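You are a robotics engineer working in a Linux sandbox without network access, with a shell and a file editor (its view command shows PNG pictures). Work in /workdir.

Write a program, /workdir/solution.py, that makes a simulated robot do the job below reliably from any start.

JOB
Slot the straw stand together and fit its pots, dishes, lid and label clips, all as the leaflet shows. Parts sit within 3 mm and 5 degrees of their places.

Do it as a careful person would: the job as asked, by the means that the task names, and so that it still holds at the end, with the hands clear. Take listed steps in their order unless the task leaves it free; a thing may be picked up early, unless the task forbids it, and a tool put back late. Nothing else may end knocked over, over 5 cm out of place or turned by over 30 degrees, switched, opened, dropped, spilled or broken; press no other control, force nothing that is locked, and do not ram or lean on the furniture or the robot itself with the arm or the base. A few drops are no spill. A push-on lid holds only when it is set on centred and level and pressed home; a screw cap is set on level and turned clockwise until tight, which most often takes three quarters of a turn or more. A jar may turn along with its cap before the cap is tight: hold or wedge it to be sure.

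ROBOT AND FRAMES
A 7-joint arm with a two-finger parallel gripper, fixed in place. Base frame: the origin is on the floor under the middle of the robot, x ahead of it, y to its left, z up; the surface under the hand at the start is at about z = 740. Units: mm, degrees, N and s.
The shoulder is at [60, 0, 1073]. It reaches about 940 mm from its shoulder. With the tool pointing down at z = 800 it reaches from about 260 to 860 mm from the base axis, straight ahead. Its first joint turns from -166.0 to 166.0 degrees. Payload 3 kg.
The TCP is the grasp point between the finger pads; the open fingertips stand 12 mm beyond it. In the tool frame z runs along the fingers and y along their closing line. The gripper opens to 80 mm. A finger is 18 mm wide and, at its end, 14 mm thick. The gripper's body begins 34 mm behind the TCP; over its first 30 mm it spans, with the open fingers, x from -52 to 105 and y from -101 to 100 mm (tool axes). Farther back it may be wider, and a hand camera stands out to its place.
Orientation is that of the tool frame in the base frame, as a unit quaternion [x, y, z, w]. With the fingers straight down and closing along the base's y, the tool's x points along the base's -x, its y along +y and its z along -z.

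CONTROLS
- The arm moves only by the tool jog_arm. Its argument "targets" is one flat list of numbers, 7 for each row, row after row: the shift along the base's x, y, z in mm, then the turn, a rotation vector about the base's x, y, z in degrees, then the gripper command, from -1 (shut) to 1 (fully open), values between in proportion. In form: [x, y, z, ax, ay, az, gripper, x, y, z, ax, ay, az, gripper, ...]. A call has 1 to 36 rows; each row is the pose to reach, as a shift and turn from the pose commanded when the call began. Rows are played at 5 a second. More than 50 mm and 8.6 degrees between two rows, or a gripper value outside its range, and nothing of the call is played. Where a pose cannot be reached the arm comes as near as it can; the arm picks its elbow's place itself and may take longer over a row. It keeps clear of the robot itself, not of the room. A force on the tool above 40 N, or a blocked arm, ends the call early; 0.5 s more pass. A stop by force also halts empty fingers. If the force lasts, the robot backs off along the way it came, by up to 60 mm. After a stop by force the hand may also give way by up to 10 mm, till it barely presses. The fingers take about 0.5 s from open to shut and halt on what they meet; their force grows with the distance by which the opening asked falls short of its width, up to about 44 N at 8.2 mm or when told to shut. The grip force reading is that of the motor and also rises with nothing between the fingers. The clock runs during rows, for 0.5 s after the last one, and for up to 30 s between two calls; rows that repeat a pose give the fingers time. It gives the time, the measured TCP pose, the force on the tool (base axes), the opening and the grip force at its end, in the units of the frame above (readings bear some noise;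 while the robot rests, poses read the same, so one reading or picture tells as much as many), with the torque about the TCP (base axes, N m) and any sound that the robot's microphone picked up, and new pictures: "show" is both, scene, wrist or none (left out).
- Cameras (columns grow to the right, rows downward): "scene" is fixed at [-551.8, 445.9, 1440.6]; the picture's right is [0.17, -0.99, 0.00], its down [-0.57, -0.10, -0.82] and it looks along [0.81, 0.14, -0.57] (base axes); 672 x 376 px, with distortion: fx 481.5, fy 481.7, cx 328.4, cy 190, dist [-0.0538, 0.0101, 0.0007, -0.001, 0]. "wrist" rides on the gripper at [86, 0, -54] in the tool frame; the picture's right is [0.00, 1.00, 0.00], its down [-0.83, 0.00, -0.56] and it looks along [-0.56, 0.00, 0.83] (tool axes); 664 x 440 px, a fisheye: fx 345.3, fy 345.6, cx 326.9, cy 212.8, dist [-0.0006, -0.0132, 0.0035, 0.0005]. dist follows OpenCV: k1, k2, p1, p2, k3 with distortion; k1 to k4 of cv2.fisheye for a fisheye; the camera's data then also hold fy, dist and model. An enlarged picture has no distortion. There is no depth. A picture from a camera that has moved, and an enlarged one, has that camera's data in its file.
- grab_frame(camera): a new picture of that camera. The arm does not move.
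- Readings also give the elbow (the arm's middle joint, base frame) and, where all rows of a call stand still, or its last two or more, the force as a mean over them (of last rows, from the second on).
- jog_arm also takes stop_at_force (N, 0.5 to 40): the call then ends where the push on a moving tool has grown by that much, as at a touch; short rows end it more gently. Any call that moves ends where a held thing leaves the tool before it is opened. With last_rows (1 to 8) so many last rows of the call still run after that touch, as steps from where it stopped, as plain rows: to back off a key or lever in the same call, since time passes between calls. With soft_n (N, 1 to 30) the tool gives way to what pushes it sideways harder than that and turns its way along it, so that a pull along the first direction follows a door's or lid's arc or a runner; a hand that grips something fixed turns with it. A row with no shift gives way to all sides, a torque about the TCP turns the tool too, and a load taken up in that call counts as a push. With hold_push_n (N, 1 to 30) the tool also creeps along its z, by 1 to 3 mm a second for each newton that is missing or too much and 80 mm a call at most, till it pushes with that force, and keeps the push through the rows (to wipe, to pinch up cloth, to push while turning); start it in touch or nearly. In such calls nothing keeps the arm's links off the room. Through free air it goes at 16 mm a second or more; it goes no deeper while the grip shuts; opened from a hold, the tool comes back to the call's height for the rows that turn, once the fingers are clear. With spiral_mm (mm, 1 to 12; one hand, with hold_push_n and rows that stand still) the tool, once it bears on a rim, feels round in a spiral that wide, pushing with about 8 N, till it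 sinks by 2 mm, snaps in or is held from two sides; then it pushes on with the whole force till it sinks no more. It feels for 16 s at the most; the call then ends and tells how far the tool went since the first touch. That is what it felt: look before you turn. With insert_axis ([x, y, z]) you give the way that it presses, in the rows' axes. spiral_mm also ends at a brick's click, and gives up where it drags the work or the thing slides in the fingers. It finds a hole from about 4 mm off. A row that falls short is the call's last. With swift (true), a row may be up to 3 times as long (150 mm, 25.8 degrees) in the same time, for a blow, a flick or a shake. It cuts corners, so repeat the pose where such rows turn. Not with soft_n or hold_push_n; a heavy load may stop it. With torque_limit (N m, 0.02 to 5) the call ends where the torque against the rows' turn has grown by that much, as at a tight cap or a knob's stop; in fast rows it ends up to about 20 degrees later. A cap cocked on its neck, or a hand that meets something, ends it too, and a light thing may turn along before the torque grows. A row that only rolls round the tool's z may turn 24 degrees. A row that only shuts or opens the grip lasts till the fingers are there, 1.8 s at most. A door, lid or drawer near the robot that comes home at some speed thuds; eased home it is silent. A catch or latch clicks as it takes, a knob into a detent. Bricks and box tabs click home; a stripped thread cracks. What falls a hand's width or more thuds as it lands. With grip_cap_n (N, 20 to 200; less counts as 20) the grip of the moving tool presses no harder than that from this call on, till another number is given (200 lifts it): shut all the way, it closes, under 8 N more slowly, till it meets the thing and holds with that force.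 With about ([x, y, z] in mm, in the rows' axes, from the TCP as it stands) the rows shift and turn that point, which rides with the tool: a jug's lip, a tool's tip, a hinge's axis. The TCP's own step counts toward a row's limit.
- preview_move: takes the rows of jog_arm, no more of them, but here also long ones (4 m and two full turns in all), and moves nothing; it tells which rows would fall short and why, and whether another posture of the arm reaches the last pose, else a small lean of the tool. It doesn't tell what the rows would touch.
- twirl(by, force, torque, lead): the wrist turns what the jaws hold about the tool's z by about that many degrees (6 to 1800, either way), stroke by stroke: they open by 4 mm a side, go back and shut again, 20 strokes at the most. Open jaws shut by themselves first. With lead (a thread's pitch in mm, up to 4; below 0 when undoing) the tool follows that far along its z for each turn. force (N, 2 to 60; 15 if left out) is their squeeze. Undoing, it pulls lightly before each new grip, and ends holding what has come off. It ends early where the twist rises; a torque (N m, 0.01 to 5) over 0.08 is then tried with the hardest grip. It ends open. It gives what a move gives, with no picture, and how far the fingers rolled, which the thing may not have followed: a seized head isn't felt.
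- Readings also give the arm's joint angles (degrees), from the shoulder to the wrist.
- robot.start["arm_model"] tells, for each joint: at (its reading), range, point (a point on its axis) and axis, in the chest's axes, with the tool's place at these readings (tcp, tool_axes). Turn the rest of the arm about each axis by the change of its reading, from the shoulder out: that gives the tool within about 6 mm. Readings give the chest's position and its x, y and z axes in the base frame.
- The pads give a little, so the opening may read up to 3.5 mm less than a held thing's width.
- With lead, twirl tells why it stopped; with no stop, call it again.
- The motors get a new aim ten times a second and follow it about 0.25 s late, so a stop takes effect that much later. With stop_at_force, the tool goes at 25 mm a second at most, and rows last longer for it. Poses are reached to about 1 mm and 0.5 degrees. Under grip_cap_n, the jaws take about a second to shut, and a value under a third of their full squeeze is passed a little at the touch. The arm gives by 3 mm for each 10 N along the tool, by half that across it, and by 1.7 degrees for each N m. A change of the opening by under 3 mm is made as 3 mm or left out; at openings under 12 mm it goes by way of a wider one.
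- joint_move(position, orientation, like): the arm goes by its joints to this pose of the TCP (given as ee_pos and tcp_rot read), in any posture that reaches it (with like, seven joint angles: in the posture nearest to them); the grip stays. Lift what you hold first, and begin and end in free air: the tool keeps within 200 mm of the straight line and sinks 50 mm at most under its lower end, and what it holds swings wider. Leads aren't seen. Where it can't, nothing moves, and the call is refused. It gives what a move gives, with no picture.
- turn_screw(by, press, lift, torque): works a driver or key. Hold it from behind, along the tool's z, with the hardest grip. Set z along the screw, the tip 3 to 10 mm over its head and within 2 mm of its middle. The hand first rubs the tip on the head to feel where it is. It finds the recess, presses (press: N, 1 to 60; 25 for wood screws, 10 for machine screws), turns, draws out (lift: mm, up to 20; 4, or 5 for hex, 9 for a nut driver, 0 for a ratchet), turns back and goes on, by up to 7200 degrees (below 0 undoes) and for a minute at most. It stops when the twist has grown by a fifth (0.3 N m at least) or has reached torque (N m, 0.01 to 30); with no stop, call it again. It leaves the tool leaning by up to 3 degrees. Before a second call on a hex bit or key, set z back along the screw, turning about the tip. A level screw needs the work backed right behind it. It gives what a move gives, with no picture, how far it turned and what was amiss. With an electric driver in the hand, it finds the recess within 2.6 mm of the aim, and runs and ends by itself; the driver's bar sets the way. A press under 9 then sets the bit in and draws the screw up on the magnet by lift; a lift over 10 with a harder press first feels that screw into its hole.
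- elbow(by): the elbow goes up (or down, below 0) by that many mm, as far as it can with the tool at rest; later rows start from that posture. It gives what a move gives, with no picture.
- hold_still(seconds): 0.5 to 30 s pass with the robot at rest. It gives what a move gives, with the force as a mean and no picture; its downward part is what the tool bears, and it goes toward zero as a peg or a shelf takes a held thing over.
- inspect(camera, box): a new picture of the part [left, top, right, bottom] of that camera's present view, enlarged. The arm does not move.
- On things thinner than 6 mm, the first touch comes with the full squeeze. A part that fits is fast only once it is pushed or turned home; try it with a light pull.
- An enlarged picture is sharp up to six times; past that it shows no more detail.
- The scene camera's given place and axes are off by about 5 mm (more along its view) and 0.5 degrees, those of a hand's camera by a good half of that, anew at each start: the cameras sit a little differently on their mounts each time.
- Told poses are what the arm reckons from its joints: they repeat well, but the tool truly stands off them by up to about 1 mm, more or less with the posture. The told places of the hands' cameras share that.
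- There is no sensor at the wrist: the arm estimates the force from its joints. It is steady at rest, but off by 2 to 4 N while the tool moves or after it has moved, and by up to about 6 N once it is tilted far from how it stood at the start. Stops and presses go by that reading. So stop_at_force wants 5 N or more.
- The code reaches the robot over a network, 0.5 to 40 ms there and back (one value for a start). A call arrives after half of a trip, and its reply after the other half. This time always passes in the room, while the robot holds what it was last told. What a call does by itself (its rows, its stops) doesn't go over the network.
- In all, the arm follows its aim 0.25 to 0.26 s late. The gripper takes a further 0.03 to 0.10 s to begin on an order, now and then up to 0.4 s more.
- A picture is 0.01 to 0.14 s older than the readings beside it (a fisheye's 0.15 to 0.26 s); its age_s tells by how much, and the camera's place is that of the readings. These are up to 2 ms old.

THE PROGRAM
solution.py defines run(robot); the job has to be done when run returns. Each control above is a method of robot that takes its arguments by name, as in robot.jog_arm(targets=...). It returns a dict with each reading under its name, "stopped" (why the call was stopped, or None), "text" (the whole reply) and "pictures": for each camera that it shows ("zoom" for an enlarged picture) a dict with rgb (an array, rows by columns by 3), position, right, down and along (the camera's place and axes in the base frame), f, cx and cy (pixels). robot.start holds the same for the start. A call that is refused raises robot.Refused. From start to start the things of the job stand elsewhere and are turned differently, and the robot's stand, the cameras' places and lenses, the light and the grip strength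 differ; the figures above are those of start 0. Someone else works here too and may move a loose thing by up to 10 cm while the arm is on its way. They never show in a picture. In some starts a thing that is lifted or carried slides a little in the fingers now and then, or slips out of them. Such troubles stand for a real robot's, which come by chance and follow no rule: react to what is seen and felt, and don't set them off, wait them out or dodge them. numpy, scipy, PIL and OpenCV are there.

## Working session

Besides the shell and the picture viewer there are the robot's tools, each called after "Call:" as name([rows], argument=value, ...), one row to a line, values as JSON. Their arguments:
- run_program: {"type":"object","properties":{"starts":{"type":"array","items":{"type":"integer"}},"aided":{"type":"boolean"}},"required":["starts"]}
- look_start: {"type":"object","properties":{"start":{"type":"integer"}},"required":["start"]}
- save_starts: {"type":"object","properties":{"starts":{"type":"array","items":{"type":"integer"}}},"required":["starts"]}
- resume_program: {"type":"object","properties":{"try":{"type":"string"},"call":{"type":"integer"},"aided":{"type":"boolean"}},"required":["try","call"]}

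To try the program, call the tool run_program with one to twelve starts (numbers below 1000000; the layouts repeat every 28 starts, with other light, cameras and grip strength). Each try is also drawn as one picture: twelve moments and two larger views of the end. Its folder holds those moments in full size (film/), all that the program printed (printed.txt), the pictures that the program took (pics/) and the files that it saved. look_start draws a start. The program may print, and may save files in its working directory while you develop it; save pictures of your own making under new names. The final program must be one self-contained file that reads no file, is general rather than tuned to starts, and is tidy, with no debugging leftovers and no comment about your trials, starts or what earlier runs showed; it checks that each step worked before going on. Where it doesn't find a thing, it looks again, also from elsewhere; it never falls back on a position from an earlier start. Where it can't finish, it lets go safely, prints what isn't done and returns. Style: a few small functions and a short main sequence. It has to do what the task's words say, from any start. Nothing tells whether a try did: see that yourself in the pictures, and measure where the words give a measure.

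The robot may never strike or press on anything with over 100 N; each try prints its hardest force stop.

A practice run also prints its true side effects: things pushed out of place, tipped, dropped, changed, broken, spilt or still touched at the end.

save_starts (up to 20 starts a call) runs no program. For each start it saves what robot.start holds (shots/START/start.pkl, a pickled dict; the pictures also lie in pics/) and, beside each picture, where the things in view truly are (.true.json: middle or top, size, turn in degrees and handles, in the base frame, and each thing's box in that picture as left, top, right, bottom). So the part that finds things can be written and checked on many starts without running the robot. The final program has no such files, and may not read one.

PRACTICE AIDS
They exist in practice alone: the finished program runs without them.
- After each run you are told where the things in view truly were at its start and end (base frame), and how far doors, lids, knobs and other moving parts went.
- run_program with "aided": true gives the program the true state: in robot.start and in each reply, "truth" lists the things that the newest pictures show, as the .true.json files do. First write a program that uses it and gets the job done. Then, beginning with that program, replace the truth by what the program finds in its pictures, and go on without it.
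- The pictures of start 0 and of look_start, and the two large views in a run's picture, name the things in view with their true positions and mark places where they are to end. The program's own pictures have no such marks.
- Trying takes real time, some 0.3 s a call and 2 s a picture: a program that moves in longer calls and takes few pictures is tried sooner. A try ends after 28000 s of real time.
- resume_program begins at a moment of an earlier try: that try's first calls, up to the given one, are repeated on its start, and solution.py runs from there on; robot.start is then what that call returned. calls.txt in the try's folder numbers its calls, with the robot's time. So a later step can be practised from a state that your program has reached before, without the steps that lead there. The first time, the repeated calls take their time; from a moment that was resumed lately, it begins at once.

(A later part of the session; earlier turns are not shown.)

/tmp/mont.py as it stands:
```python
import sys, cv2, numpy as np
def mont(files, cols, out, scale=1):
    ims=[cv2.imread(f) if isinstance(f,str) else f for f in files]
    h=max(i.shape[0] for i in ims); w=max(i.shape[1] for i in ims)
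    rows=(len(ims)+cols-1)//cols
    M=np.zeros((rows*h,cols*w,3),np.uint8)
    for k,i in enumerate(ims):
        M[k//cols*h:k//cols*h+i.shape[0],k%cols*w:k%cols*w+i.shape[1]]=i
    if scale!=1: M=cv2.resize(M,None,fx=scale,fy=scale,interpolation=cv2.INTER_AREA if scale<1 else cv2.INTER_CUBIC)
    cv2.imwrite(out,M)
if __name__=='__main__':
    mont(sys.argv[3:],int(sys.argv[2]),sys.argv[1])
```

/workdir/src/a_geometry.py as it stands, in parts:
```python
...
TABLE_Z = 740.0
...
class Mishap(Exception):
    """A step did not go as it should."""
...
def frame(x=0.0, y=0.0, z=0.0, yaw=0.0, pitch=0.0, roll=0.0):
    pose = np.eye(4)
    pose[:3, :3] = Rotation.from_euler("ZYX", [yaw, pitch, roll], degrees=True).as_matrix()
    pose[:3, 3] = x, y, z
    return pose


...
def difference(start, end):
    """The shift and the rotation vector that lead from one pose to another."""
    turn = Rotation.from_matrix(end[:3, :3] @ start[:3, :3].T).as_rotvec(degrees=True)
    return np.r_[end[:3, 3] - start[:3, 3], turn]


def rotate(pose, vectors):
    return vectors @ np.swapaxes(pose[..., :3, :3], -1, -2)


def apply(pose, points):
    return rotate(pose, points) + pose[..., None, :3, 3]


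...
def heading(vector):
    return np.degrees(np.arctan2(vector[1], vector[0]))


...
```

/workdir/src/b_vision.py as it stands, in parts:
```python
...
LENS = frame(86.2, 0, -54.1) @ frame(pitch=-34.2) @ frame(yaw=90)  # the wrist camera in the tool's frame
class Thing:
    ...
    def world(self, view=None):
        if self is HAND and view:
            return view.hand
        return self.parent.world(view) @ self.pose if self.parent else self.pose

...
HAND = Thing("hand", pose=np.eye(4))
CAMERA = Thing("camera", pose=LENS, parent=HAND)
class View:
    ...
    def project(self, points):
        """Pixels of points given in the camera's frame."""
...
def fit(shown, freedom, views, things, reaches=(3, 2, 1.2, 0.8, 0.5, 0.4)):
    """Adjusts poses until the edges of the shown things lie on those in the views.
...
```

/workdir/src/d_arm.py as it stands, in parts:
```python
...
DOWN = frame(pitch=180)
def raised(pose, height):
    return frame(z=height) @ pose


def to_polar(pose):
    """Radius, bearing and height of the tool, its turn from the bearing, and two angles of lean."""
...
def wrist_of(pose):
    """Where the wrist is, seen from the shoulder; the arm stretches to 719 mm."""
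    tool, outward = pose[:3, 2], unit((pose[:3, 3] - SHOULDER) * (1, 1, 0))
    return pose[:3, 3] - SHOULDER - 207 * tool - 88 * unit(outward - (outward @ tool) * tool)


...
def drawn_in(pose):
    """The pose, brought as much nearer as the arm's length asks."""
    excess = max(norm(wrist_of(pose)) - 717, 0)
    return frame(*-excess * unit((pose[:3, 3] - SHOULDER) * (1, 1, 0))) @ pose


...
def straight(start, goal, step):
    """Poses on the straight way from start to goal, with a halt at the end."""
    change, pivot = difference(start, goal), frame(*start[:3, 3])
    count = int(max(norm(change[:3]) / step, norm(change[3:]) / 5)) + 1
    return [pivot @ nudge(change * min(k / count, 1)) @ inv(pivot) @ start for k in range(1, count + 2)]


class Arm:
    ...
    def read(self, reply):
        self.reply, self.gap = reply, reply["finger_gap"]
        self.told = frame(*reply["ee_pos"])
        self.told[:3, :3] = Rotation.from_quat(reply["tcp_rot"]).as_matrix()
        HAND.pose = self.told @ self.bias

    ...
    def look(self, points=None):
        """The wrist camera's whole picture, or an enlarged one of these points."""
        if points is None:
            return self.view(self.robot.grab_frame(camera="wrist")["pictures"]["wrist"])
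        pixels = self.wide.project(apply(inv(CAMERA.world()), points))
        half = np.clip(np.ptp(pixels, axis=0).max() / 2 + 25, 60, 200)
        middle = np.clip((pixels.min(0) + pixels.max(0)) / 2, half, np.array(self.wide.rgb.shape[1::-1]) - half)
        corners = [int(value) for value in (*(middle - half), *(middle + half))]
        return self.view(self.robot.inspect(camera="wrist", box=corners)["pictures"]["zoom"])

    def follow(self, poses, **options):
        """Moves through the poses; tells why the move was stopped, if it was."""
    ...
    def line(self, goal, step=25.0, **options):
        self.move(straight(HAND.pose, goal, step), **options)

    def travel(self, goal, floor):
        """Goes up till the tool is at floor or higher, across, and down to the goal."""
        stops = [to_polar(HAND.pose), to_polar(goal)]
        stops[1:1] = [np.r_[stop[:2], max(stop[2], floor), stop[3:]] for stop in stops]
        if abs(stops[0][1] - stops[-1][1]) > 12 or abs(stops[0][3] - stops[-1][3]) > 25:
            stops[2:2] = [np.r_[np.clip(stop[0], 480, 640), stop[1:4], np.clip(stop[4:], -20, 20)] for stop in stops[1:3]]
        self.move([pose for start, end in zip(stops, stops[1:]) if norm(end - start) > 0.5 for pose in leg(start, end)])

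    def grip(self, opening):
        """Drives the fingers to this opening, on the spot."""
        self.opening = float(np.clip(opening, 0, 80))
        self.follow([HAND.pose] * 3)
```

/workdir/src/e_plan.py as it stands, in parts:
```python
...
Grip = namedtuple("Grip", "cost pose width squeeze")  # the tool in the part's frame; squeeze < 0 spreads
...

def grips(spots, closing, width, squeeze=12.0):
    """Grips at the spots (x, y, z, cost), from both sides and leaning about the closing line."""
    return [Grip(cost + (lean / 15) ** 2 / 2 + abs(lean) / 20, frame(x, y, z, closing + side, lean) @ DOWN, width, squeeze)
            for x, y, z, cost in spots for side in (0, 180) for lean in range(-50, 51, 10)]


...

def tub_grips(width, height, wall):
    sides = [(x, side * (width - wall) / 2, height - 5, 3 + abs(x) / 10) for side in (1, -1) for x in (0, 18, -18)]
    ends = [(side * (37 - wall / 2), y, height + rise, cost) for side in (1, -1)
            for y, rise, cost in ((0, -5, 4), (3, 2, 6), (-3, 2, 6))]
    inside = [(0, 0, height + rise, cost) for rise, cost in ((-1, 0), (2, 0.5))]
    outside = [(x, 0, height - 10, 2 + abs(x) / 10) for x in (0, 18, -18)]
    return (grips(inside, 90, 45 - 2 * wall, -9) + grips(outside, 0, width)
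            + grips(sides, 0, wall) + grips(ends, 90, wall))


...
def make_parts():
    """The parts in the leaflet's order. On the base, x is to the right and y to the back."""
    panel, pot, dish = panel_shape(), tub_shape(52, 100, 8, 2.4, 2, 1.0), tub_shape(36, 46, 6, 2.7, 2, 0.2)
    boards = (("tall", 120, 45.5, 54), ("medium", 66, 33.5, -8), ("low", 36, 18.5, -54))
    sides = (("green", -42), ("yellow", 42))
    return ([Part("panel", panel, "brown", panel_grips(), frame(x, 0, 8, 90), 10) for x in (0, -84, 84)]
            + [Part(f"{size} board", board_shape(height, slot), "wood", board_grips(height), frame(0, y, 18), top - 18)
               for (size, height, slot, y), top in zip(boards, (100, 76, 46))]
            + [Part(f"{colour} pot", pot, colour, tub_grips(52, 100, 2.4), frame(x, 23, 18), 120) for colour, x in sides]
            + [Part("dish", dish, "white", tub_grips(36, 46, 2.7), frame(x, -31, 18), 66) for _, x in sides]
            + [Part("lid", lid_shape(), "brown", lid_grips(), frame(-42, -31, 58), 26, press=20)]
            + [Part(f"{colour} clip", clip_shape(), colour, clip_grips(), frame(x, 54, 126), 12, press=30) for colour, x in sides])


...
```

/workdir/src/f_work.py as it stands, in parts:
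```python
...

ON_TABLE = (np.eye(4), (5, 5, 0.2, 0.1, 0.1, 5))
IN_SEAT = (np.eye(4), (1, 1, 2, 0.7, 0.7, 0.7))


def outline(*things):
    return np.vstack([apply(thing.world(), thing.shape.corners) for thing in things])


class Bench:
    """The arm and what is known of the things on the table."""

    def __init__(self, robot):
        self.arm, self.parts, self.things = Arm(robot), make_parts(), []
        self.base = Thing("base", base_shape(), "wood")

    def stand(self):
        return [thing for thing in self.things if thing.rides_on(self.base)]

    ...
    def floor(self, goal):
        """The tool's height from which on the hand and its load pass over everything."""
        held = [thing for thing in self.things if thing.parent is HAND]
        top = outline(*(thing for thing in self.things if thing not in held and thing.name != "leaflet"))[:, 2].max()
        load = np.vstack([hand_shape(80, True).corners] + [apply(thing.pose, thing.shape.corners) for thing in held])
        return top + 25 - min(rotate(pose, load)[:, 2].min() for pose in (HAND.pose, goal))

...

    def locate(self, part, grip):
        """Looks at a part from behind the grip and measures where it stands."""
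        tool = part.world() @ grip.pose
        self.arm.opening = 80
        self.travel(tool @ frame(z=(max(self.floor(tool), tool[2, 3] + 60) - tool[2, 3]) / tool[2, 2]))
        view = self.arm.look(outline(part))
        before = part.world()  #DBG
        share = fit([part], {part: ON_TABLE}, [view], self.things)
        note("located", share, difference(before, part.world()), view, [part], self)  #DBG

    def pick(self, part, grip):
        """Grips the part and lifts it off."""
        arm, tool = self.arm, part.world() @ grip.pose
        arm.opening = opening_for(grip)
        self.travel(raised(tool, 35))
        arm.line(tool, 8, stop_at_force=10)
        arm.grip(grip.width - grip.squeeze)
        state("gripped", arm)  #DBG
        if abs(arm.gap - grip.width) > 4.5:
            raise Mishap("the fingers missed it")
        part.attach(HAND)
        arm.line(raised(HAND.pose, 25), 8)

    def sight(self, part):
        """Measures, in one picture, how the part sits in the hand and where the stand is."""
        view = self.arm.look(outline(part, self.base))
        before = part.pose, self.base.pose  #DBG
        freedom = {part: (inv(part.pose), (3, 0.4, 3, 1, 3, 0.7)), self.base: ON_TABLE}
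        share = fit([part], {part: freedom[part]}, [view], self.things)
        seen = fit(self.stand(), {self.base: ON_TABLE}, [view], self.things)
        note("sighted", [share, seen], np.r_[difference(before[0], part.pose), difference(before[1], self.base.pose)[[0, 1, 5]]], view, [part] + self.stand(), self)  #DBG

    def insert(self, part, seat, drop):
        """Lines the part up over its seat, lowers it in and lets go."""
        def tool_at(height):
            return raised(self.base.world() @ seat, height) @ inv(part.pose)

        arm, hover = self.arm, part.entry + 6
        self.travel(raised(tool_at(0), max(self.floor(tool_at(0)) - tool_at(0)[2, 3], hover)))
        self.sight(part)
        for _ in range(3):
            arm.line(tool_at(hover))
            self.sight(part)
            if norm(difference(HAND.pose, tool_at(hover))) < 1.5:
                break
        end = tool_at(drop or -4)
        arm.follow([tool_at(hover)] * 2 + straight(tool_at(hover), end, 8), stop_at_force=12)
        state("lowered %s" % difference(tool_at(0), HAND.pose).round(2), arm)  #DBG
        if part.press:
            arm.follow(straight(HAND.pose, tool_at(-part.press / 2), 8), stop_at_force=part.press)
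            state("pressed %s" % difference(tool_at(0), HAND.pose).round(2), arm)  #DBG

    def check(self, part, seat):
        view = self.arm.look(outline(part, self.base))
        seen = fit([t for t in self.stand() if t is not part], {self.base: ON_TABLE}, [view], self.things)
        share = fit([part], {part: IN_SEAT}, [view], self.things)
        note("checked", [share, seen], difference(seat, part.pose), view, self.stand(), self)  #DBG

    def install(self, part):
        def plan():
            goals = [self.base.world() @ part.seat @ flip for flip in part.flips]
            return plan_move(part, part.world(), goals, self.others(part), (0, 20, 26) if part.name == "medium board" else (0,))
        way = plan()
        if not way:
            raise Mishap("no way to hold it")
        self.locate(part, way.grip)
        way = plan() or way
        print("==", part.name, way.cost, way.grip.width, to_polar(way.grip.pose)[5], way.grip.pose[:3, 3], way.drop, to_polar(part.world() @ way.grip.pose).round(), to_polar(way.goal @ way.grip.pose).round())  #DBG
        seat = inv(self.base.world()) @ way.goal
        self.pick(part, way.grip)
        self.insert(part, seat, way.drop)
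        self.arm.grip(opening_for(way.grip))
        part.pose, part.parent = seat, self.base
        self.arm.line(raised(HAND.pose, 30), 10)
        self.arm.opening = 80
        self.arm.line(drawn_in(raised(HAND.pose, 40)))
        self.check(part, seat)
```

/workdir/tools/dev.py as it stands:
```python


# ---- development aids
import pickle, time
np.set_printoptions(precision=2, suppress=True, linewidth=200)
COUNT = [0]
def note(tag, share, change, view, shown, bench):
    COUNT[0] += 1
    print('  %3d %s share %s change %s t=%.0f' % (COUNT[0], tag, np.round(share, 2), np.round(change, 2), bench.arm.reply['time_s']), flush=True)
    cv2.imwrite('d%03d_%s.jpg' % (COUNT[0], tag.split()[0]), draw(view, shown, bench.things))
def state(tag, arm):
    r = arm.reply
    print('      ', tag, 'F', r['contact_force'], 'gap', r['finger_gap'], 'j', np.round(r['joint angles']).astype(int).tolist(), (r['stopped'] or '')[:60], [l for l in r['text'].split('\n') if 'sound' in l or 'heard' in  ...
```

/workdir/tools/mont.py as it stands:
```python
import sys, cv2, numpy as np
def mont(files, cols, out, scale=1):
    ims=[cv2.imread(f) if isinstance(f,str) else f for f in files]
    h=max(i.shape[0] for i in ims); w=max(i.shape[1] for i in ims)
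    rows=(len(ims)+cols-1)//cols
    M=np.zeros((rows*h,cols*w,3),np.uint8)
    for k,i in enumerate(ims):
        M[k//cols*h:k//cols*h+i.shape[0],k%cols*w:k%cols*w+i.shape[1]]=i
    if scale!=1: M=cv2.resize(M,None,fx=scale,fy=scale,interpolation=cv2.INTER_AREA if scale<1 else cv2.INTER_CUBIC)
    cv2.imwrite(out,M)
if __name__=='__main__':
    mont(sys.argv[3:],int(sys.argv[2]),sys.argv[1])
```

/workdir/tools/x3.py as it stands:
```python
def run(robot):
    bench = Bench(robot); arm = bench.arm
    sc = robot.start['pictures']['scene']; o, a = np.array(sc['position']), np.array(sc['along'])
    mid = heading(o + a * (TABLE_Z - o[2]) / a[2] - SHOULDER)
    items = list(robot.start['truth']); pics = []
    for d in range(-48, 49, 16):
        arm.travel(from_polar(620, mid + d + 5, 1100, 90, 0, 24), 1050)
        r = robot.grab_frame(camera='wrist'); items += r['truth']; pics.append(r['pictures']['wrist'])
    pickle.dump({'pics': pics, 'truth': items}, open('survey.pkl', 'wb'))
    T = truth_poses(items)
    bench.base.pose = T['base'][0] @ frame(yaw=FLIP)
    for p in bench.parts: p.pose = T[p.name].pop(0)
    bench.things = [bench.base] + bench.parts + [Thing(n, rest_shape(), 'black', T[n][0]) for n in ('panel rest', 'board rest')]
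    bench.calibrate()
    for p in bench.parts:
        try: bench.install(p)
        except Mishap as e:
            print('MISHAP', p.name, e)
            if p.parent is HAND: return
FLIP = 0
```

View /workdir/pics/m1.png

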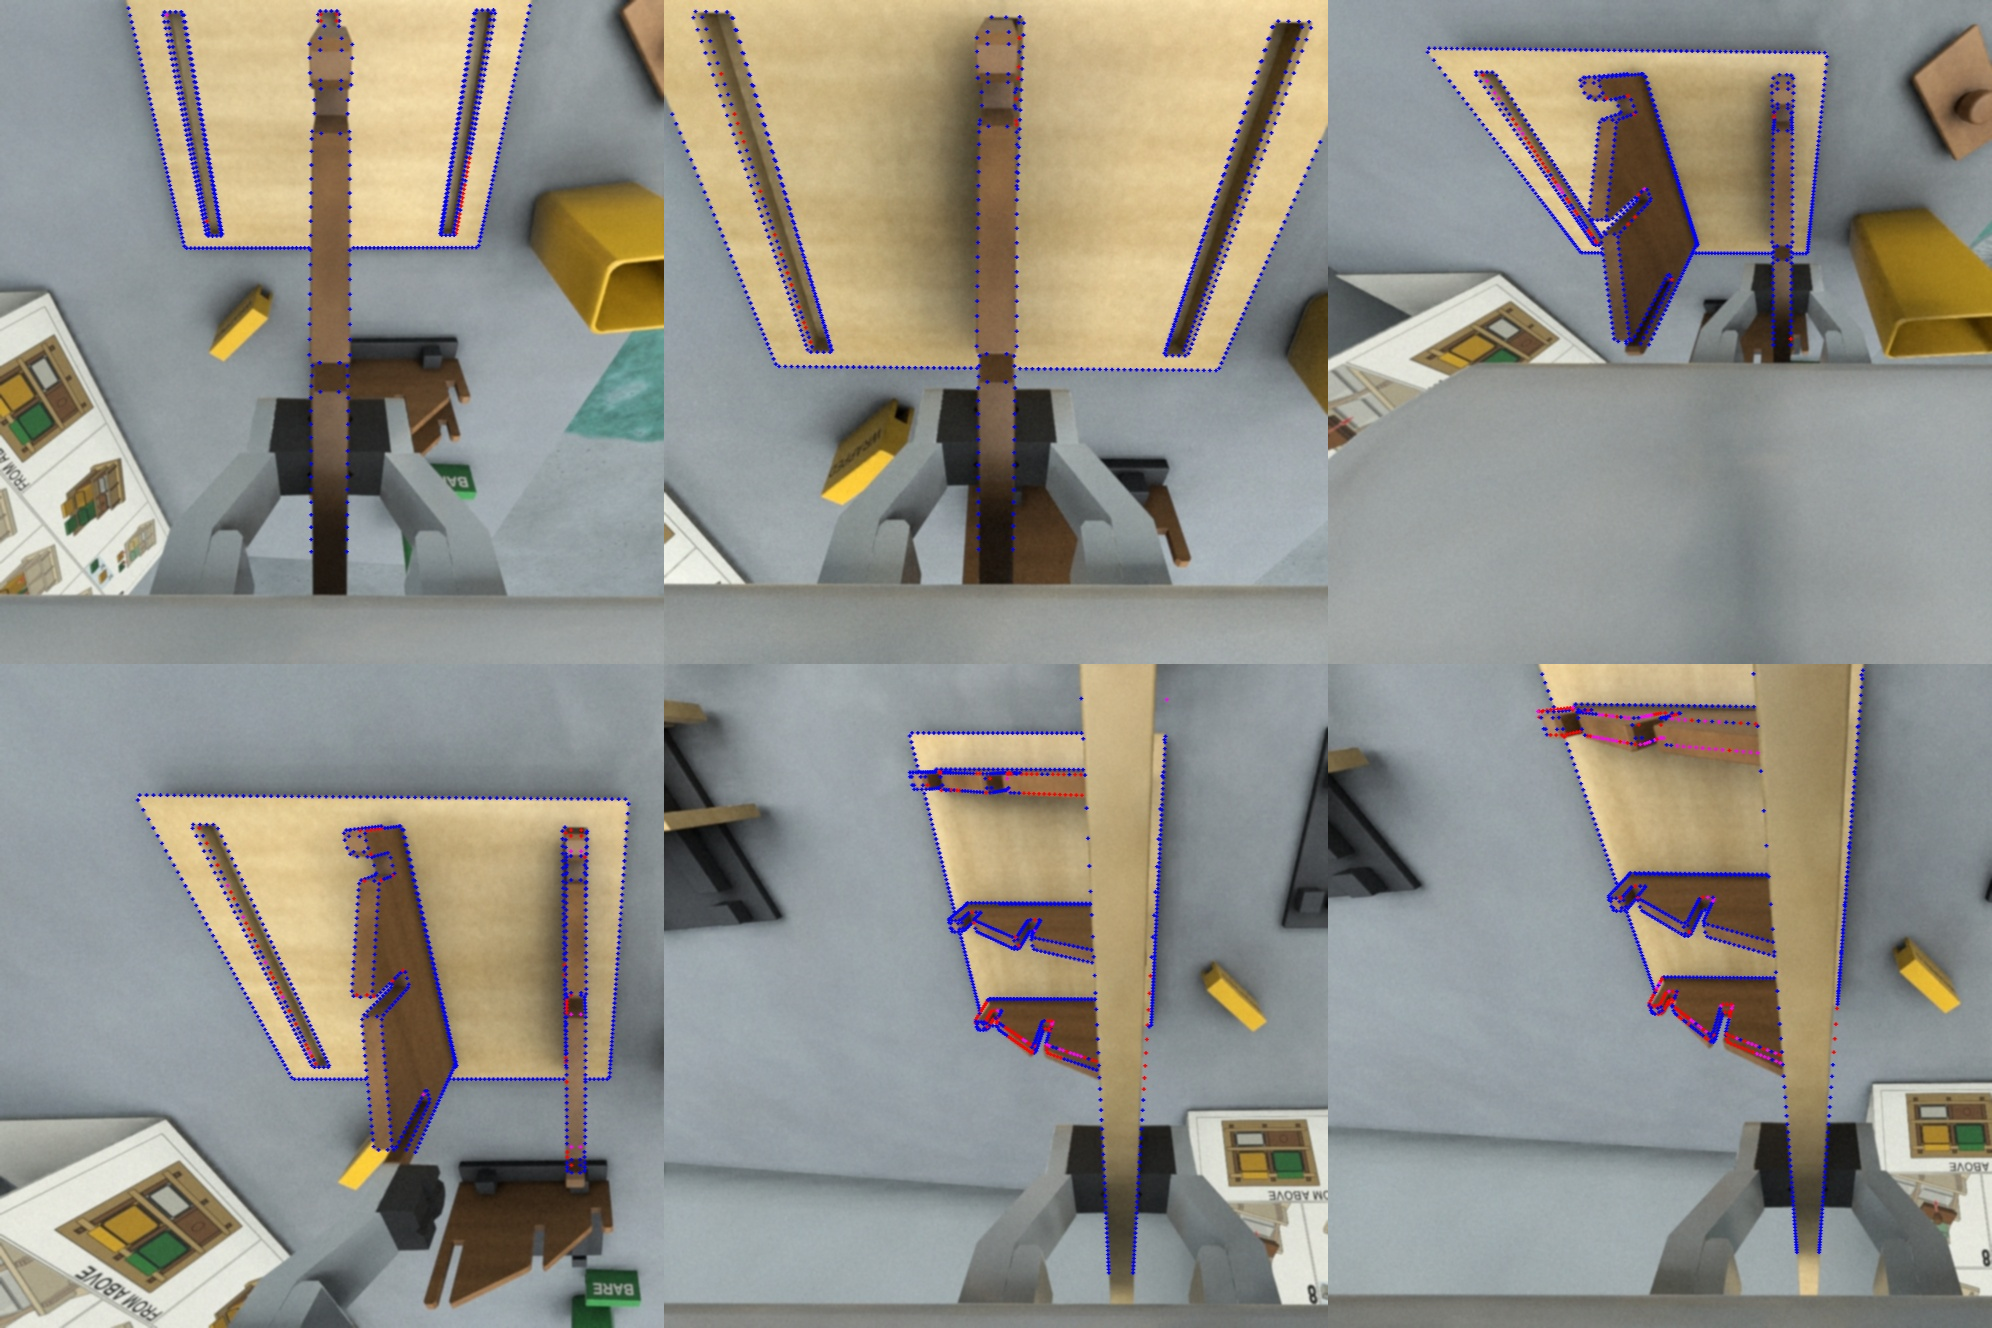

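```bash
cd /workdir && python3 - <<'EOF'
s=open('src/d_arm.py').read()
a=s.index('        pixels = self.wide'); b=s.index('        corners = [int')
s=s[:a]+'''        size = np.array(self.wide.rgb.shape[1::-1]) * (1, 0.85)
        pixels = np.clip(self.wide.project(apply(inv(CAMERA.world()), points)), 0, size)
        half = np.clip(np.ptp(pixels, axis=0).max() / 2 + 25, 60, size[1] / 2)
        middle = np.clip((pixels.min(0) + pixels.max(0)) / 2, half, size - half)
'''+s[b:]
open('src/d_arm.py','w').write(s)

s=open('src/e_plan.py').read()
a=s.index('def grips('); b=s.index('def tub_grips')
s=s[:a]+'''def grips(spots, closing, width, squeeze=12.0, sides=(0, 180)):
    """Grips at the spots (x, y, z, cost) that lean about the closing line; side 180 has the camera at +x."""
    return [Grip(cost + (lean / 15) ** 2 / 2 + abs(lean) / 20, frame(x, y, z, closing + side, lean) @ DOWN, width, squeeze)
            for x, y, z, cost in spots for side in sides for lean in range(-50, 51, 10)]


def panel_grips():
    """These, and those of the boards, let the camera see the part's near end."""
    return (grips([(18, 0, 73, 0), (24, 0, 79, 0.5), (36, 0, 84, 1.5)], 0, 8, sides=[180])
            + grips([(-26, 0, 61, 4), (12, 0, 73, 3)], 0, 8, sides=[0]))


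def board_grips(height):
    spots = [(x, 0, height - depth, (x - 40) / 10 + cost) for x in (40, 55, 70) for depth, cost in ((8, 0), (3, 1), (0, 2))]
    return grips(spots, 0, 8, sides=[180]) + grips(np.array(spots) * (-1, 1, 1, 1), 0, 8, sides=[0])


'''+s[b:]
s=s.replace("frame(0, y, 18), top - 18)","frame(0, y, 18), top - 10)")
open('src/e_plan.py','w').write(s)

s=open('src/f_work.py').read()
s=s.replace('''ON_TABLE = (np.eye(4), (5, 5, 0.2, 0.1, 0.1, 5))
IN_SEAT = (np.eye(4), (1, 1, 2, 0.7, 0.7, 0.7))
''','''ON_TABLE = (np.eye(4), (5, 5, 0.5, 0.1, 0.1, 5))
IN_SEAT = (np.eye(4), (2, 2, 4, 2, 2, 1))
''')
a=s.index('    def locate('); b=s.index('    def pick(')
s=s[:a]+'''    def look_at(self, thing, tool):
        """A picture of the thing from above, with the hand turned like this tool pose."""
        slant = rotate(tool, np.array([-0.4, 0, 0.92]))
        pose = frame(*apply(thing.world(), thing.shape.middle[None])[0] - (tool @ LENS)[:3, 3]) @ tool
        distance = max(2.5 * thing.shape.radius, 170, (pose[2, 3] - self.floor(tool)) / slant[2])
        self.arm.opening = 80
        self.travel(frame(*-distance * slant) @ pose)
        return self.arm.look(outline(thing, self.base if thing.parent else thing))

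    def locate(self, part, grip):
        """Measures where a part stands."""
        view = self.look_at(part, part.world() @ grip.pose)
        before = part.world()  #DBG
        share = fit([part], {part: ON_TABLE}, [view], self.things)
        note("located", share, difference(before, part.world()), view, [part], self)  #DBG

    def find_stand(self, view, without=None):
        self.base.pose = frame(*self.base.pose[:2, 3], TABLE_Z, heading(self.base.pose[:, 0]))
        return fit([thing for thing in self.stand() if thing is not without], {self.base: ON_TABLE}, [view], self.things)

'''+s[b:]
a=s.index('    def sight('); b=s.index('    def install(')
s=s[:a]+'''    def sight(self, part):
        """Measures, in one picture, how the part sits in the hand and where the stand is."""
        view = self.arm.look(outline(part))
        before = part.pose, self.base.pose  #DBG
        share = fit([part], {part: (inv(part.pose), (2, 0.4, 2, 0.7, 2, 0.7))}, [view], self.things)
        seen = self.find_stand(view)
        note("sighted", [share, seen], np.r_[difference(before[0], part.pose), difference(before[1], self.base.pose)[[0, 1, 2, 5]]], view, [part] + self.stand(), self)  #DBG

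    def insert(self, part, seat, drop):
        """Lines the part up over its seat and lowers it in."""
        def tool_at(offset):
            return self.base.world() @ seat @ offset @ inv(part.pose)

        arm = self.arm
        way = min(ways_in(part, drop), key=lambda way: norm(wrist_of(tool_at(way[0]))))
        self.travel(raised(tool_at(way[0]), max(self.floor(tool_at(way[0])) - tool_at(way[0])[2, 3], 0)))
        self.sight(part)
        for _ in range(3):
            for _ in range(3):
                arm.line(tool_at(way[0]))
                self.sight(part)
                if norm(difference(HAND.pose, tool_at(way[0]))) < 1.5:
                    break
            stops = [HAND.pose] + [tool_at(offset) for offset in way]
            arm.follow([pose for start, end in zip(stops, stops[1:]) for pose in straight(start, end, 4)], stop_at_force=10)
            state("lowered %s" % difference(tool_at(np.eye(4)), HAND.pose).round(2), arm)  #DBG
            if part.press and HAND.pose[2, 3] - tool_at(np.eye(4))[2, 3] < part.entry - 2:
                arm.follow(straight(HAND.pose, tool_at(frame(z=-15)), 3), stop_at_force=part.press)
                state("pressed %s" % difference(tool_at(np.eye(4)), HAND.pose).round(2), arm)  #DBG
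            if HAND.pose[2, 3] - tool_at(frame(z=drop))[2, 3] < 2:
                return
            arm.line(raised(HAND.pose, tool_at(way[0])[2, 3] - HAND.pose[2, 3]), 8)
        raise Mishap("it does not go in")

    def check(self, part, seat):
        tools = [self.base.world() @ frame(yaw=yaw) @ DOWN for yaw in (55, 125)]
        view = self.look_at(part, min(tools, key=lambda tool: abs(to_polar(tool)[3] - 45)))
        seen = self.find_stand(view, part)
        share = fit([part], {part: IN_SEAT}, [view], self.things)
        note("checked", [share, seen], difference(seat, part.pose), view, self.stand(), self)  #DBG

'''+s[b:]
s=s.replace('''        self.arm.line(raised(HAND.pose, 30), 10)
        self.arm.opening = 80
        self.arm.line(drawn_in(raised(HAND.pose, 40)))
''','''        self.arm.line(drawn_in(raised(HAND.pose, 35)), 10)
''')
s=s.replace('''class Bench:''','''def ways_in(part, drop):
    """Ways into a seat, as poses relative to it. A panel goes corner first and up to the groove's end."""
    if part.name != "panel":
        return [[frame(z=part.entry + 6), frame(z=drop or -8)]]
    steps = ((-3, 16, 5), (-3, 4, 5), (1.5, 4, 5), (2.2, 4, 2.5), (3, 4, 0), (3, -8, 0))
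    return [[frame(end * (67 + along), 0, height, pitch=end * tip) @ frame(-67 * end) for along, height, tip in steps]
            for end in (1, -1)]


class Bench:''')
open('src/f_work.py','w').write(s)
EOF
sed -i 's/^FLIP = 0/def cost_of(bench):\n    P = {p: p.pose for p in bench.parts}; total = 0\n    for p in bench.parts:\n        w = plan_move(p, p.pose, [bench.base.pose @ p.seat @ f for f in p.flips], bench.others(p), (0, 26) if p.name == "medium board" else (0,))\n        total += w.cost if w else 30\n        p.pose = bench.base.pose @ p.seat\n    for p in P: p.pose = P[p]\n    return total/; s/bench.base.pose = T\[.base.\]\[0\] @ frame(yaw=FLIP)/bench.base.pose = T["base"][0]/; s/^    bench.calibrate()/    c0 = cost_of(bench); bench.base.pose = bench.base.pose @ frame(yaw=180)\n    if cost_of(bench) > c0: bench.base.pose = bench.base.pose @ frame(yaw=180)\n    bench.calibrate()/' tools/x3.py
tools/mk.sh tools/dbg.py tools/dev.py tools/layouts.py tools/x3.py
```

```text
(no output)
```

Call:
run_program(starts=[3], aided=true)

```text
start 3: the program ran to its end; ended at 386 s after 192 calls; force stops 0; side effects: stand dish0 is still touched; picture: runs/011_start3/film.png
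truly, at the start (base frame, mm): stand base middle [577.0, 435.0, 749.0], turned 52.0 degrees; cross panel middle [305.0, 586.0, 798.0], turned -38.0 degrees; low slotted board middle [750.0, 162.0, 766.0], turned -33.0 degrees; cross panel middle [346.0, 554.0, 798.0], turned -38.0 degrees; medium slotted board middle [778.0, 205.0, 781.0], turned -33.0 degrees; cross panel middle [388.0, 522.0, 798.0], turned -38.0 degrees; tall slotted board middle [806.0, 249.0, 808.0], turned -33.0 degrees; green straw pot middle [140.0, 639.0, 790.0], turned -29.0 degrees; sugar dish middle [674.0, 38.0, 763.0], turned -103.0 degrees; green label clip middle [196.0, 571.0, 757.0], turned 48.0 degrees; yellow straw pot middle [414.0, 327.0, 790.0], turned 59.0 degrees; sugar dish middle [601.0, 177.0, 763.0], turned -176.0 degrees; yellow label clip middle [506.0, 586.0, 757.0], turned -80.0 degrees; dish lid middle [495.0, 245.0, 754.0], turned 6.0 degrees; board rest middle [778.0, 205.0, 751.0], turned -33.0 degrees
truly, at the end (base frame, mm): stand base middle [572.0, 437.0, 749.0], turned 52.0 degrees; cross panel middle [572.0, 437.0, 798.0], turned -128.0 degrees; low slotted board middle [529.0, 470.0, 776.0], turned 52.0 degrees; cross panel middle [624.0, 504.0, 798.0], turned -128.0 degrees; medium slotted board middle [566.0, 442.0, 791.0], turned -128.0 degrees; cross panel middle [521.0, 371.0, 798.0], turned -128.0 degrees; tall slotted board middle [615.0, 404.0, 818.0], turned 52.0 degrees; green straw pot middle [617.0, 456.0, 808.0], turned 52.0 degrees; sugar dish middle [574.0, 489.0, 854.0], turned 52.0 degrees; green label clip middle [196.0, 571.0, 757.0], turned 48.0 degrees; yellow straw pot middle [564.0, 390.0, 808.0], turned -128.0 degrees;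 sugar dish middle [601.0, 177.0, 763.0], turned -176.0 degrees; yellow label clip middle [506.0, 586.0, 757.0], turned -80.0 degrees; dish lid middle [495.0, 245.0, 754.0], turned 6.0 degrees; panel rest middle [346.0, 554.0, 751.0], turned 52.0 degrees; board rest middle [778.0, 205.0, 751.0], turned -32.0 degrees
, -22, 54, -91] stopped in row 15: the force on the tool changed by as much  []
   29 checked share [0.87 0.93] change [ 1.    0.96  0.2   0.07 -0.48 -0.06] t=298
   30 located share 0.73 change [-0.4  -2.26 -0.29 -0.01 -0.03 -0.15] t=305
== yellow pot 0.4177928883811539 40.2 0.0 [ 0.  0. 99.] 0 [480.  43. 839. 106.  -0.   0.] [637.  38. 858. -75.   0.   0.]
       gripped F [2.0, -0.4, 1.1] gap 41.0 j [18, 15, 23, 141, -14, 26, -96]  []
   31 sighted share [0.84 0.88] change [-0.55 -0.1   0.52  0.28  1.3  -0.16  0.47 -0.88 -0.4   0.18] t=323
   32 sighted share [0.88 0.9 ] change [ 0.01 -0.23  0.01  0.18  0.03  0.01 -0.43 -0.1  -0.08 -0.15] t=325
       lowered [ 1.01  0.31 -0.73 -0.08  0.24 -0.34] F [-1.2, -2.0, 3.0] gap 41.0 j [27, 32, 12, 108, -11, 41, 83] stopped in row 15: the force on the tool changed by as much  []
   33 checked share [0.74 0.86] change [ 1.65  1.9   0.75  1.36 -1.35 -0.58] t=339
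   34 located share 0.97 change [ 0.09 -2.18 -0.29  0.    0.04  0.55] t=342
== dish 4.645792444717692 39.6 20.0 [ 0.  0. 48.] 0 [615.   3. 788. -16.  -0.  20.] [708.  44. 807.  99.  -0.  20.]
       gripped F [1.3, 0.0, 0.4] gap 40.9 j [-5, 45, 9, 93, -1, 62, 15]  []
   35 sighted share [0.8  0.85] change [ 2.96  0.21  1.2  -0.19  5.67 -0.12  0.91 -0.93  0.03  0.14] t=362
   36 sighted share [0.85 0.77] change [ 2.1   0.23 -0.74 -0.13  1.1   0.04 -0.92 -0.   -1.21  0.02] t=364
   37 sighted share [0.83 0.84] change [ 0.3  -0.01 -0.12 -0.01  0.11 -0.01 -0.57  1.18  0.52 -0.43] t=365
   38 sighted share [0.83 0.8 ] change [-1.04  0.07  0.36 -0.06 -0.51 -0.03 -0.22  0.56 -0.27  0.02] t=366
       lowered [ 1.11  0.33 34.35  0.12  0.23  0.23] F [1.3, -2.9, 1.2] gap 40.9 j [21, 49, 32, 87, -46, 56, -71] stopped in row 15: the force on the tool changed by as much  []
   39 sighted share [0.81 0.8 ] change [-2.15  0.22  0.78 -0.08 -1.06 -0.14  0.71 -0.99  0.12  0.38] t=372
   40 sighted share [0.84 0.77] change [ 0.36  0.3  -0.13 -0.06  0.19 -0.06 -0.61  0.35 -0.03 -0.3 ] t=374
       lowered [ 0.24  0.8  33.35 -0.27  0.07  0.29] F [1.5, -1.5, 1.5] gap 40.9 j [22, 49, 31, 87, -46, 56, -70] stopped in row 15: the force on the tool changed by as much  []
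   41 sighted share [0.84 0.78] change [ 0.15  0.18 -0.07 -0.04  0.05 -0.04  1.05 -0.9   0.97  0.25] t=380
       lowered [-0.01  0.95 32.58  0.01  0.19 -0.03] F [-0.2, -0.9, 0.8] gap 40.9 j [22, 49, 30, 87, -46, 55, -70] stopped in row 15: the force on the tool changed by as much  []
MISHAP dish it does not go in
```

```bash
cd /workdir; cat runs/011_start3/printed.txt | cut -c1-150 | sed 's/stopped in row [0-9]*: the force.*/STOP/' | grep -v gripped | head -75
```

```text
    1 calibrated share 0.89 change [ 5.35  1.5  -8.52  0.23 -0.29 -0.19] t=44
    2 located share 1.0 change [ 0.29 -1.67 -0.02 -0.02  0.01  0.24] t=54
== panel 0.0 8 0.0 [18.  0. 73.] 0 [651.  67. 821. 165.   0.  -0.] [678.  38. 821. 104.   0.   0.]
    3 sighted share [0.98 0.86] change [-0.42 -0.01  0.39  0.2  -0.15  0.94  0.09 -0.42 -0.76 -0.03] t=67
    4 sighted share [0.95 0.89] change [ 0.13  0.14  0.04  0.02  0.08 -0.14 -0.42 -0.19  0.77  0.02] t=69
       lowered [-2.5   3.48 -0.51  0.04 -0.33 -0.01] F [0.9, -0.2, 1.0] gap 8.0 j [13, 46, 30, 95, -30, 47, -86] STOP
    5 checked share [0.94 0.85] change [-0.32 -0.48 -0.08  0.1  -0.05  0.1 ] t=83
    6 located share 0.96 change [ 0.26 -2.23  0.09 -0.03  0.02  0.28] t=91
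== panel 0.0 8 0.0 [18.  0. 73.] 0 [639.  62. 821. 170.   0.  -0.] [759.  40. 821. 102.   0.   0.]
    7 sighted share [1.   0.86] change [ 0.01  0.24  0.31  0.02  0.01  0.05 -0.18 -0.79 -0.81 -0.01] t=104
    8 sighted share [0.97 0.87] change [ 0.18  0.12  0.03 -0.    0.06 -0.1  -0.64  1.17  0.25  0.07] t=106
       lowered [-2.09  2.13  0.47 -0.26 -0.07  0.53] F [0.9, -0.6, 0.8] gap 8.0 j [22, 61, 30, 67, -30, 60, -90] STOP
    9 checked share [0.91 0.93] change [-0.25 -0.54 -0.49  0.06 -0.02 -0.  ] t=121
   10 located share 1.0 change [-0.19 -1.78 -0.   -0.02  0.01  0.25] t=130
== panel 0.0 8 0.0 [18.  0. 73.] 0 [633.  58. 821. 175.   0.  -0.] [596.  37. 821. 106.   0.   0.]
   11 sighted share [1.   0.84] change [-0.3  -0.07  0.42  0.12 -0.05  0.03 -0.34  0.18 -0.27  0.12] t=141
   12 sighted share [0.98 0.98] change [-0.    0.01 -0.07 -0.   -0.04 -0.02 -1.3   0.05 -0.26 -0.13] t=143
       lowered [-2.22  2.13  0.07  0.04  0.27 -0.43] F [0.5, -1.8, 3.2] gap 8.0 j [4, 36, 33, 115, -31, 38, -85] STOP
   13 checked share [0.94 0.87] change [-0.05 -0.49  0.04  0.08 -0.17  0.25] t=156
   14 located share 1.0 change [-0.31 -1.67 -0.09 -0.03  0.01  0.45] t=159
== tall board 0.0 8 0.0 [-40.   0. 112.] 0 [761.  21. 860. -53.  -0.  -0.] [647.  35. 870.  18.  -0.   0.]
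   15 sighted share [0.98 0.88] change [-0.13  0.62  0.1   0.08 -0.05 -0.3   0.55 -0.59 -0.03 -0.17] t=172
   16 sighted share [0.99 0.87] change [-0.05  0.07 -0.17 -0.01 -0.04 -0.05 -0.23 -0.06 -0.4   0.  ] t=173
       lowered [ 0.46  0.88 -0.03  0.26 -0.01 -0.07] F [1.5, -0.2, -0.6] gap 8.0 j [15, 33, 21, 105, -16, 44, -7] STOP
   17 checked share [0.98 0.9 ] change [-0.08  0.28 -0.77  0.28 -0.24 -0.01] t=187
   18 located share 0.99 change [-0.26 -1.08 -0.04 -0.   -0.01  0.64] t=194
== medium board 6.709734443109373 8 0.0 [40.  0. 63.] 26 [773.  14. 811. 134.  -0.   0.] [631.  40. 820.  12.   0.  -0.]
   19 sighted share [0.98 0.9 ] change [-0.93  0.25  0.48  0.05  0.15 -0.09 -0.49  1.43  0.4   0.05] t=207
   20 sighted share [1.   0.92] change [-0.03  0.09 -0.03 -0.02 -0.02 -0.04  0.49 -0.39  0.17  0.  ] t=208
       lowered [-0.07  0.37 25.76 -0.11  0.12  0.17] F [-0.3, 1.9, 1.6] gap 7.8 j [22, 33, 20, 109, -15, 40, -3]  []
   21 checked share [0.98 0.82] change [-0.1   0.1  -1.08  0.29 -0.15  0.06] t=218
   22 located share 0.97 change [-0.99 -2.28 -0.02 -0.    0.    0.59] t=225
== low board 2.194371012208876 8 0.0 [40.  0. 33.] 0 [736.  11. 781. 137.   0.   0.] [702.  45. 791. 187.   0.   0.]
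   23 sighted share [0.93 0.91] change [ 0.13  0.34  0.3   0.24  0.14 -0.29 -0.62 -0.08  0.42 -0.11] t=238
   24 sighted share [1.   0.82] change [ 0.09  0.07 -0.06  0.    0.05 -0.06  0.92  0.32  0.79  0.08] t=240
       lowered [-0.84  0.2  -1.19  0.24 -0.09 -0.14] F [1.2, -0.8, 1.7] gap 7.4 j [17, 56, 36, 86, -40, 51, -166] STOP
   25 checked share [0.99 0.83] change [-0.13  0.2  -2.03  0.32  0.31  0.17] t=257
   26 located share 0.8 change [ 0.4  -0.62 -0.42 -0.07  0.03 -0.3 ] t=260
== green pot 0.37062554085228605 40.2 0.0 [ 0.  0. 99.] 0 [644.  83. 839. -22.  -0.   0.] [718.  39. 858. 103.  -0.   0.]
   27 sighted share [0.77 0.76] change [-0.49  1.4  -0.31 -0.5   0.81 -0.16 -0.35  0.52 -0.44 -0.02] t=278
   28 sighted share [0.88 0.75] change [-0.22 -0.87  0.29  0.65 -0.71 -0.1   0.08 -0.58  0.03 -0.14] t=279
       lowered [-0.15  0.7  -0.34 -0.22 -0.14  0.06] F [0.7, -1.6, 2.7] gap 41.0 j [20, 48, 24, 83, -22, 54, -91] STOP
   29 checked share [0.87 0.93] change [ 1.    0.96  0.2   0.07 -0.48 -0.06] t=298
   30 located share 0.73 change [-0.4  -2.26 -0.29 -0.01 -0.03 -0.15] t=305
== yellow pot 0.4177928883811539 40.2 0.0 [ 0.  0. 99.] 0 [480.  43. 839. 106.  -0.   0.] [637.  38. 858. -75.   0.   0.]
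   31 sighted share [0.84 0.88] change [-0.55 -0.1   0.52  0.28  1.3  -0.16  0.47 -0.88 -0.4   0.18] t=323
   32 sighted share [0.88 0.9 ] change [ 0.01 -0.23  0.01  0.18  0.03  0.01 -0.43 -0.1  -0.08 -0.15] t=325
       lowered [ 1.01  0.31 -0.73 -0.08  0.24 -0.34] F [-1.2, -2.0, 3.0] gap 41.0 j [27, 32, 12, 108, -11, 41, 83] STOP
   33 checked share [0.74 0.86] change [ 1.65  1.9   0.75  1.36 -1.35 -0.58] t=339
   34 located share 0.97 change [ 0.09 -2.18 -0.29  0.    0.04  0.55] t=342
== dish 4.645792444717692 39.6 20.0 [ 0.  0. 48.] 0 [615.   3. 788. -16.  -0.  20.] [708.  44. 807.  99.  -0.  20.]
   35 sighted share [0.8  0.85] change [ 2.96  0.21  1.2  -0.19  5.67 -0.12  0.91 -0.93  0.03  0.14] t=362
   36 sighted share [0.85 0.77] change [ 2.1   0.23 -0.74 -0.13  1.1   0.04 -0.92 -0.   -1.21  0.02] t=364
   37 sighted share [0.83 0.84] change [ 0.3  -0.01 -0.12 -0.01  0.11 -0.01 -0.57  1.18  0.52 -0.43] t=365
   38 sighted share [0.83 0.8 ] change [-1.04  0.07  0.36 -0.06 -0.51 -0.03 -0.22  0.56 -0.27  0.02] t=366
       lowered [ 1.11  0.33 34.35  0.12  0.23  0.23] F [1.3, -2.9, 1.2] gap 40.9 j [21, 49, 32, 87, -46, 56, -71] STOP
   39 sighted share [0.81 0.8 ] change [-2.15  0.22  0.78 -0.08 -1.06 -0.14  0.71 -0.99  0.12  0.38] t=372
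   40 sighted share [0.84 0.77] change [ 0.36  0.3  -0.13 -0.06  0.19 -0.06 -0.61  0.35 -0.03 -0.3 ] t=374
       lowered [ 0.24  0.8  33.35 -0.27  0.07  0.29] F [1.5, -1.5, 1.5] gap 40.9 j [22, 49, 31, 87, -46, 56, -70] STOP
   41 sighted share [0.84 0.78] change [ 0.15  0.18 -0.07 -0.04  0.05 -0.04  1.05 -0.9   0.97  0.25] t=380
       lowered [-0.01  0.95 32.58  0.01  0.19 -0.03] F [-0.2, -0.9, 0.8] gap 40.9 j [22, 49, 30, 87, -46, 55, -70] STOP
MISHAP dish it does not go in
```

```bash
cd /workdir && python3 tools/mont.py pics/m1.png 3 runs/011_start3/d030* runs/011_start3/d032* runs/011_start3/d033* runs/011_start3/d034* runs/011_start3/d035* runs/011_start3/d038*
```

```text
(no output)
```

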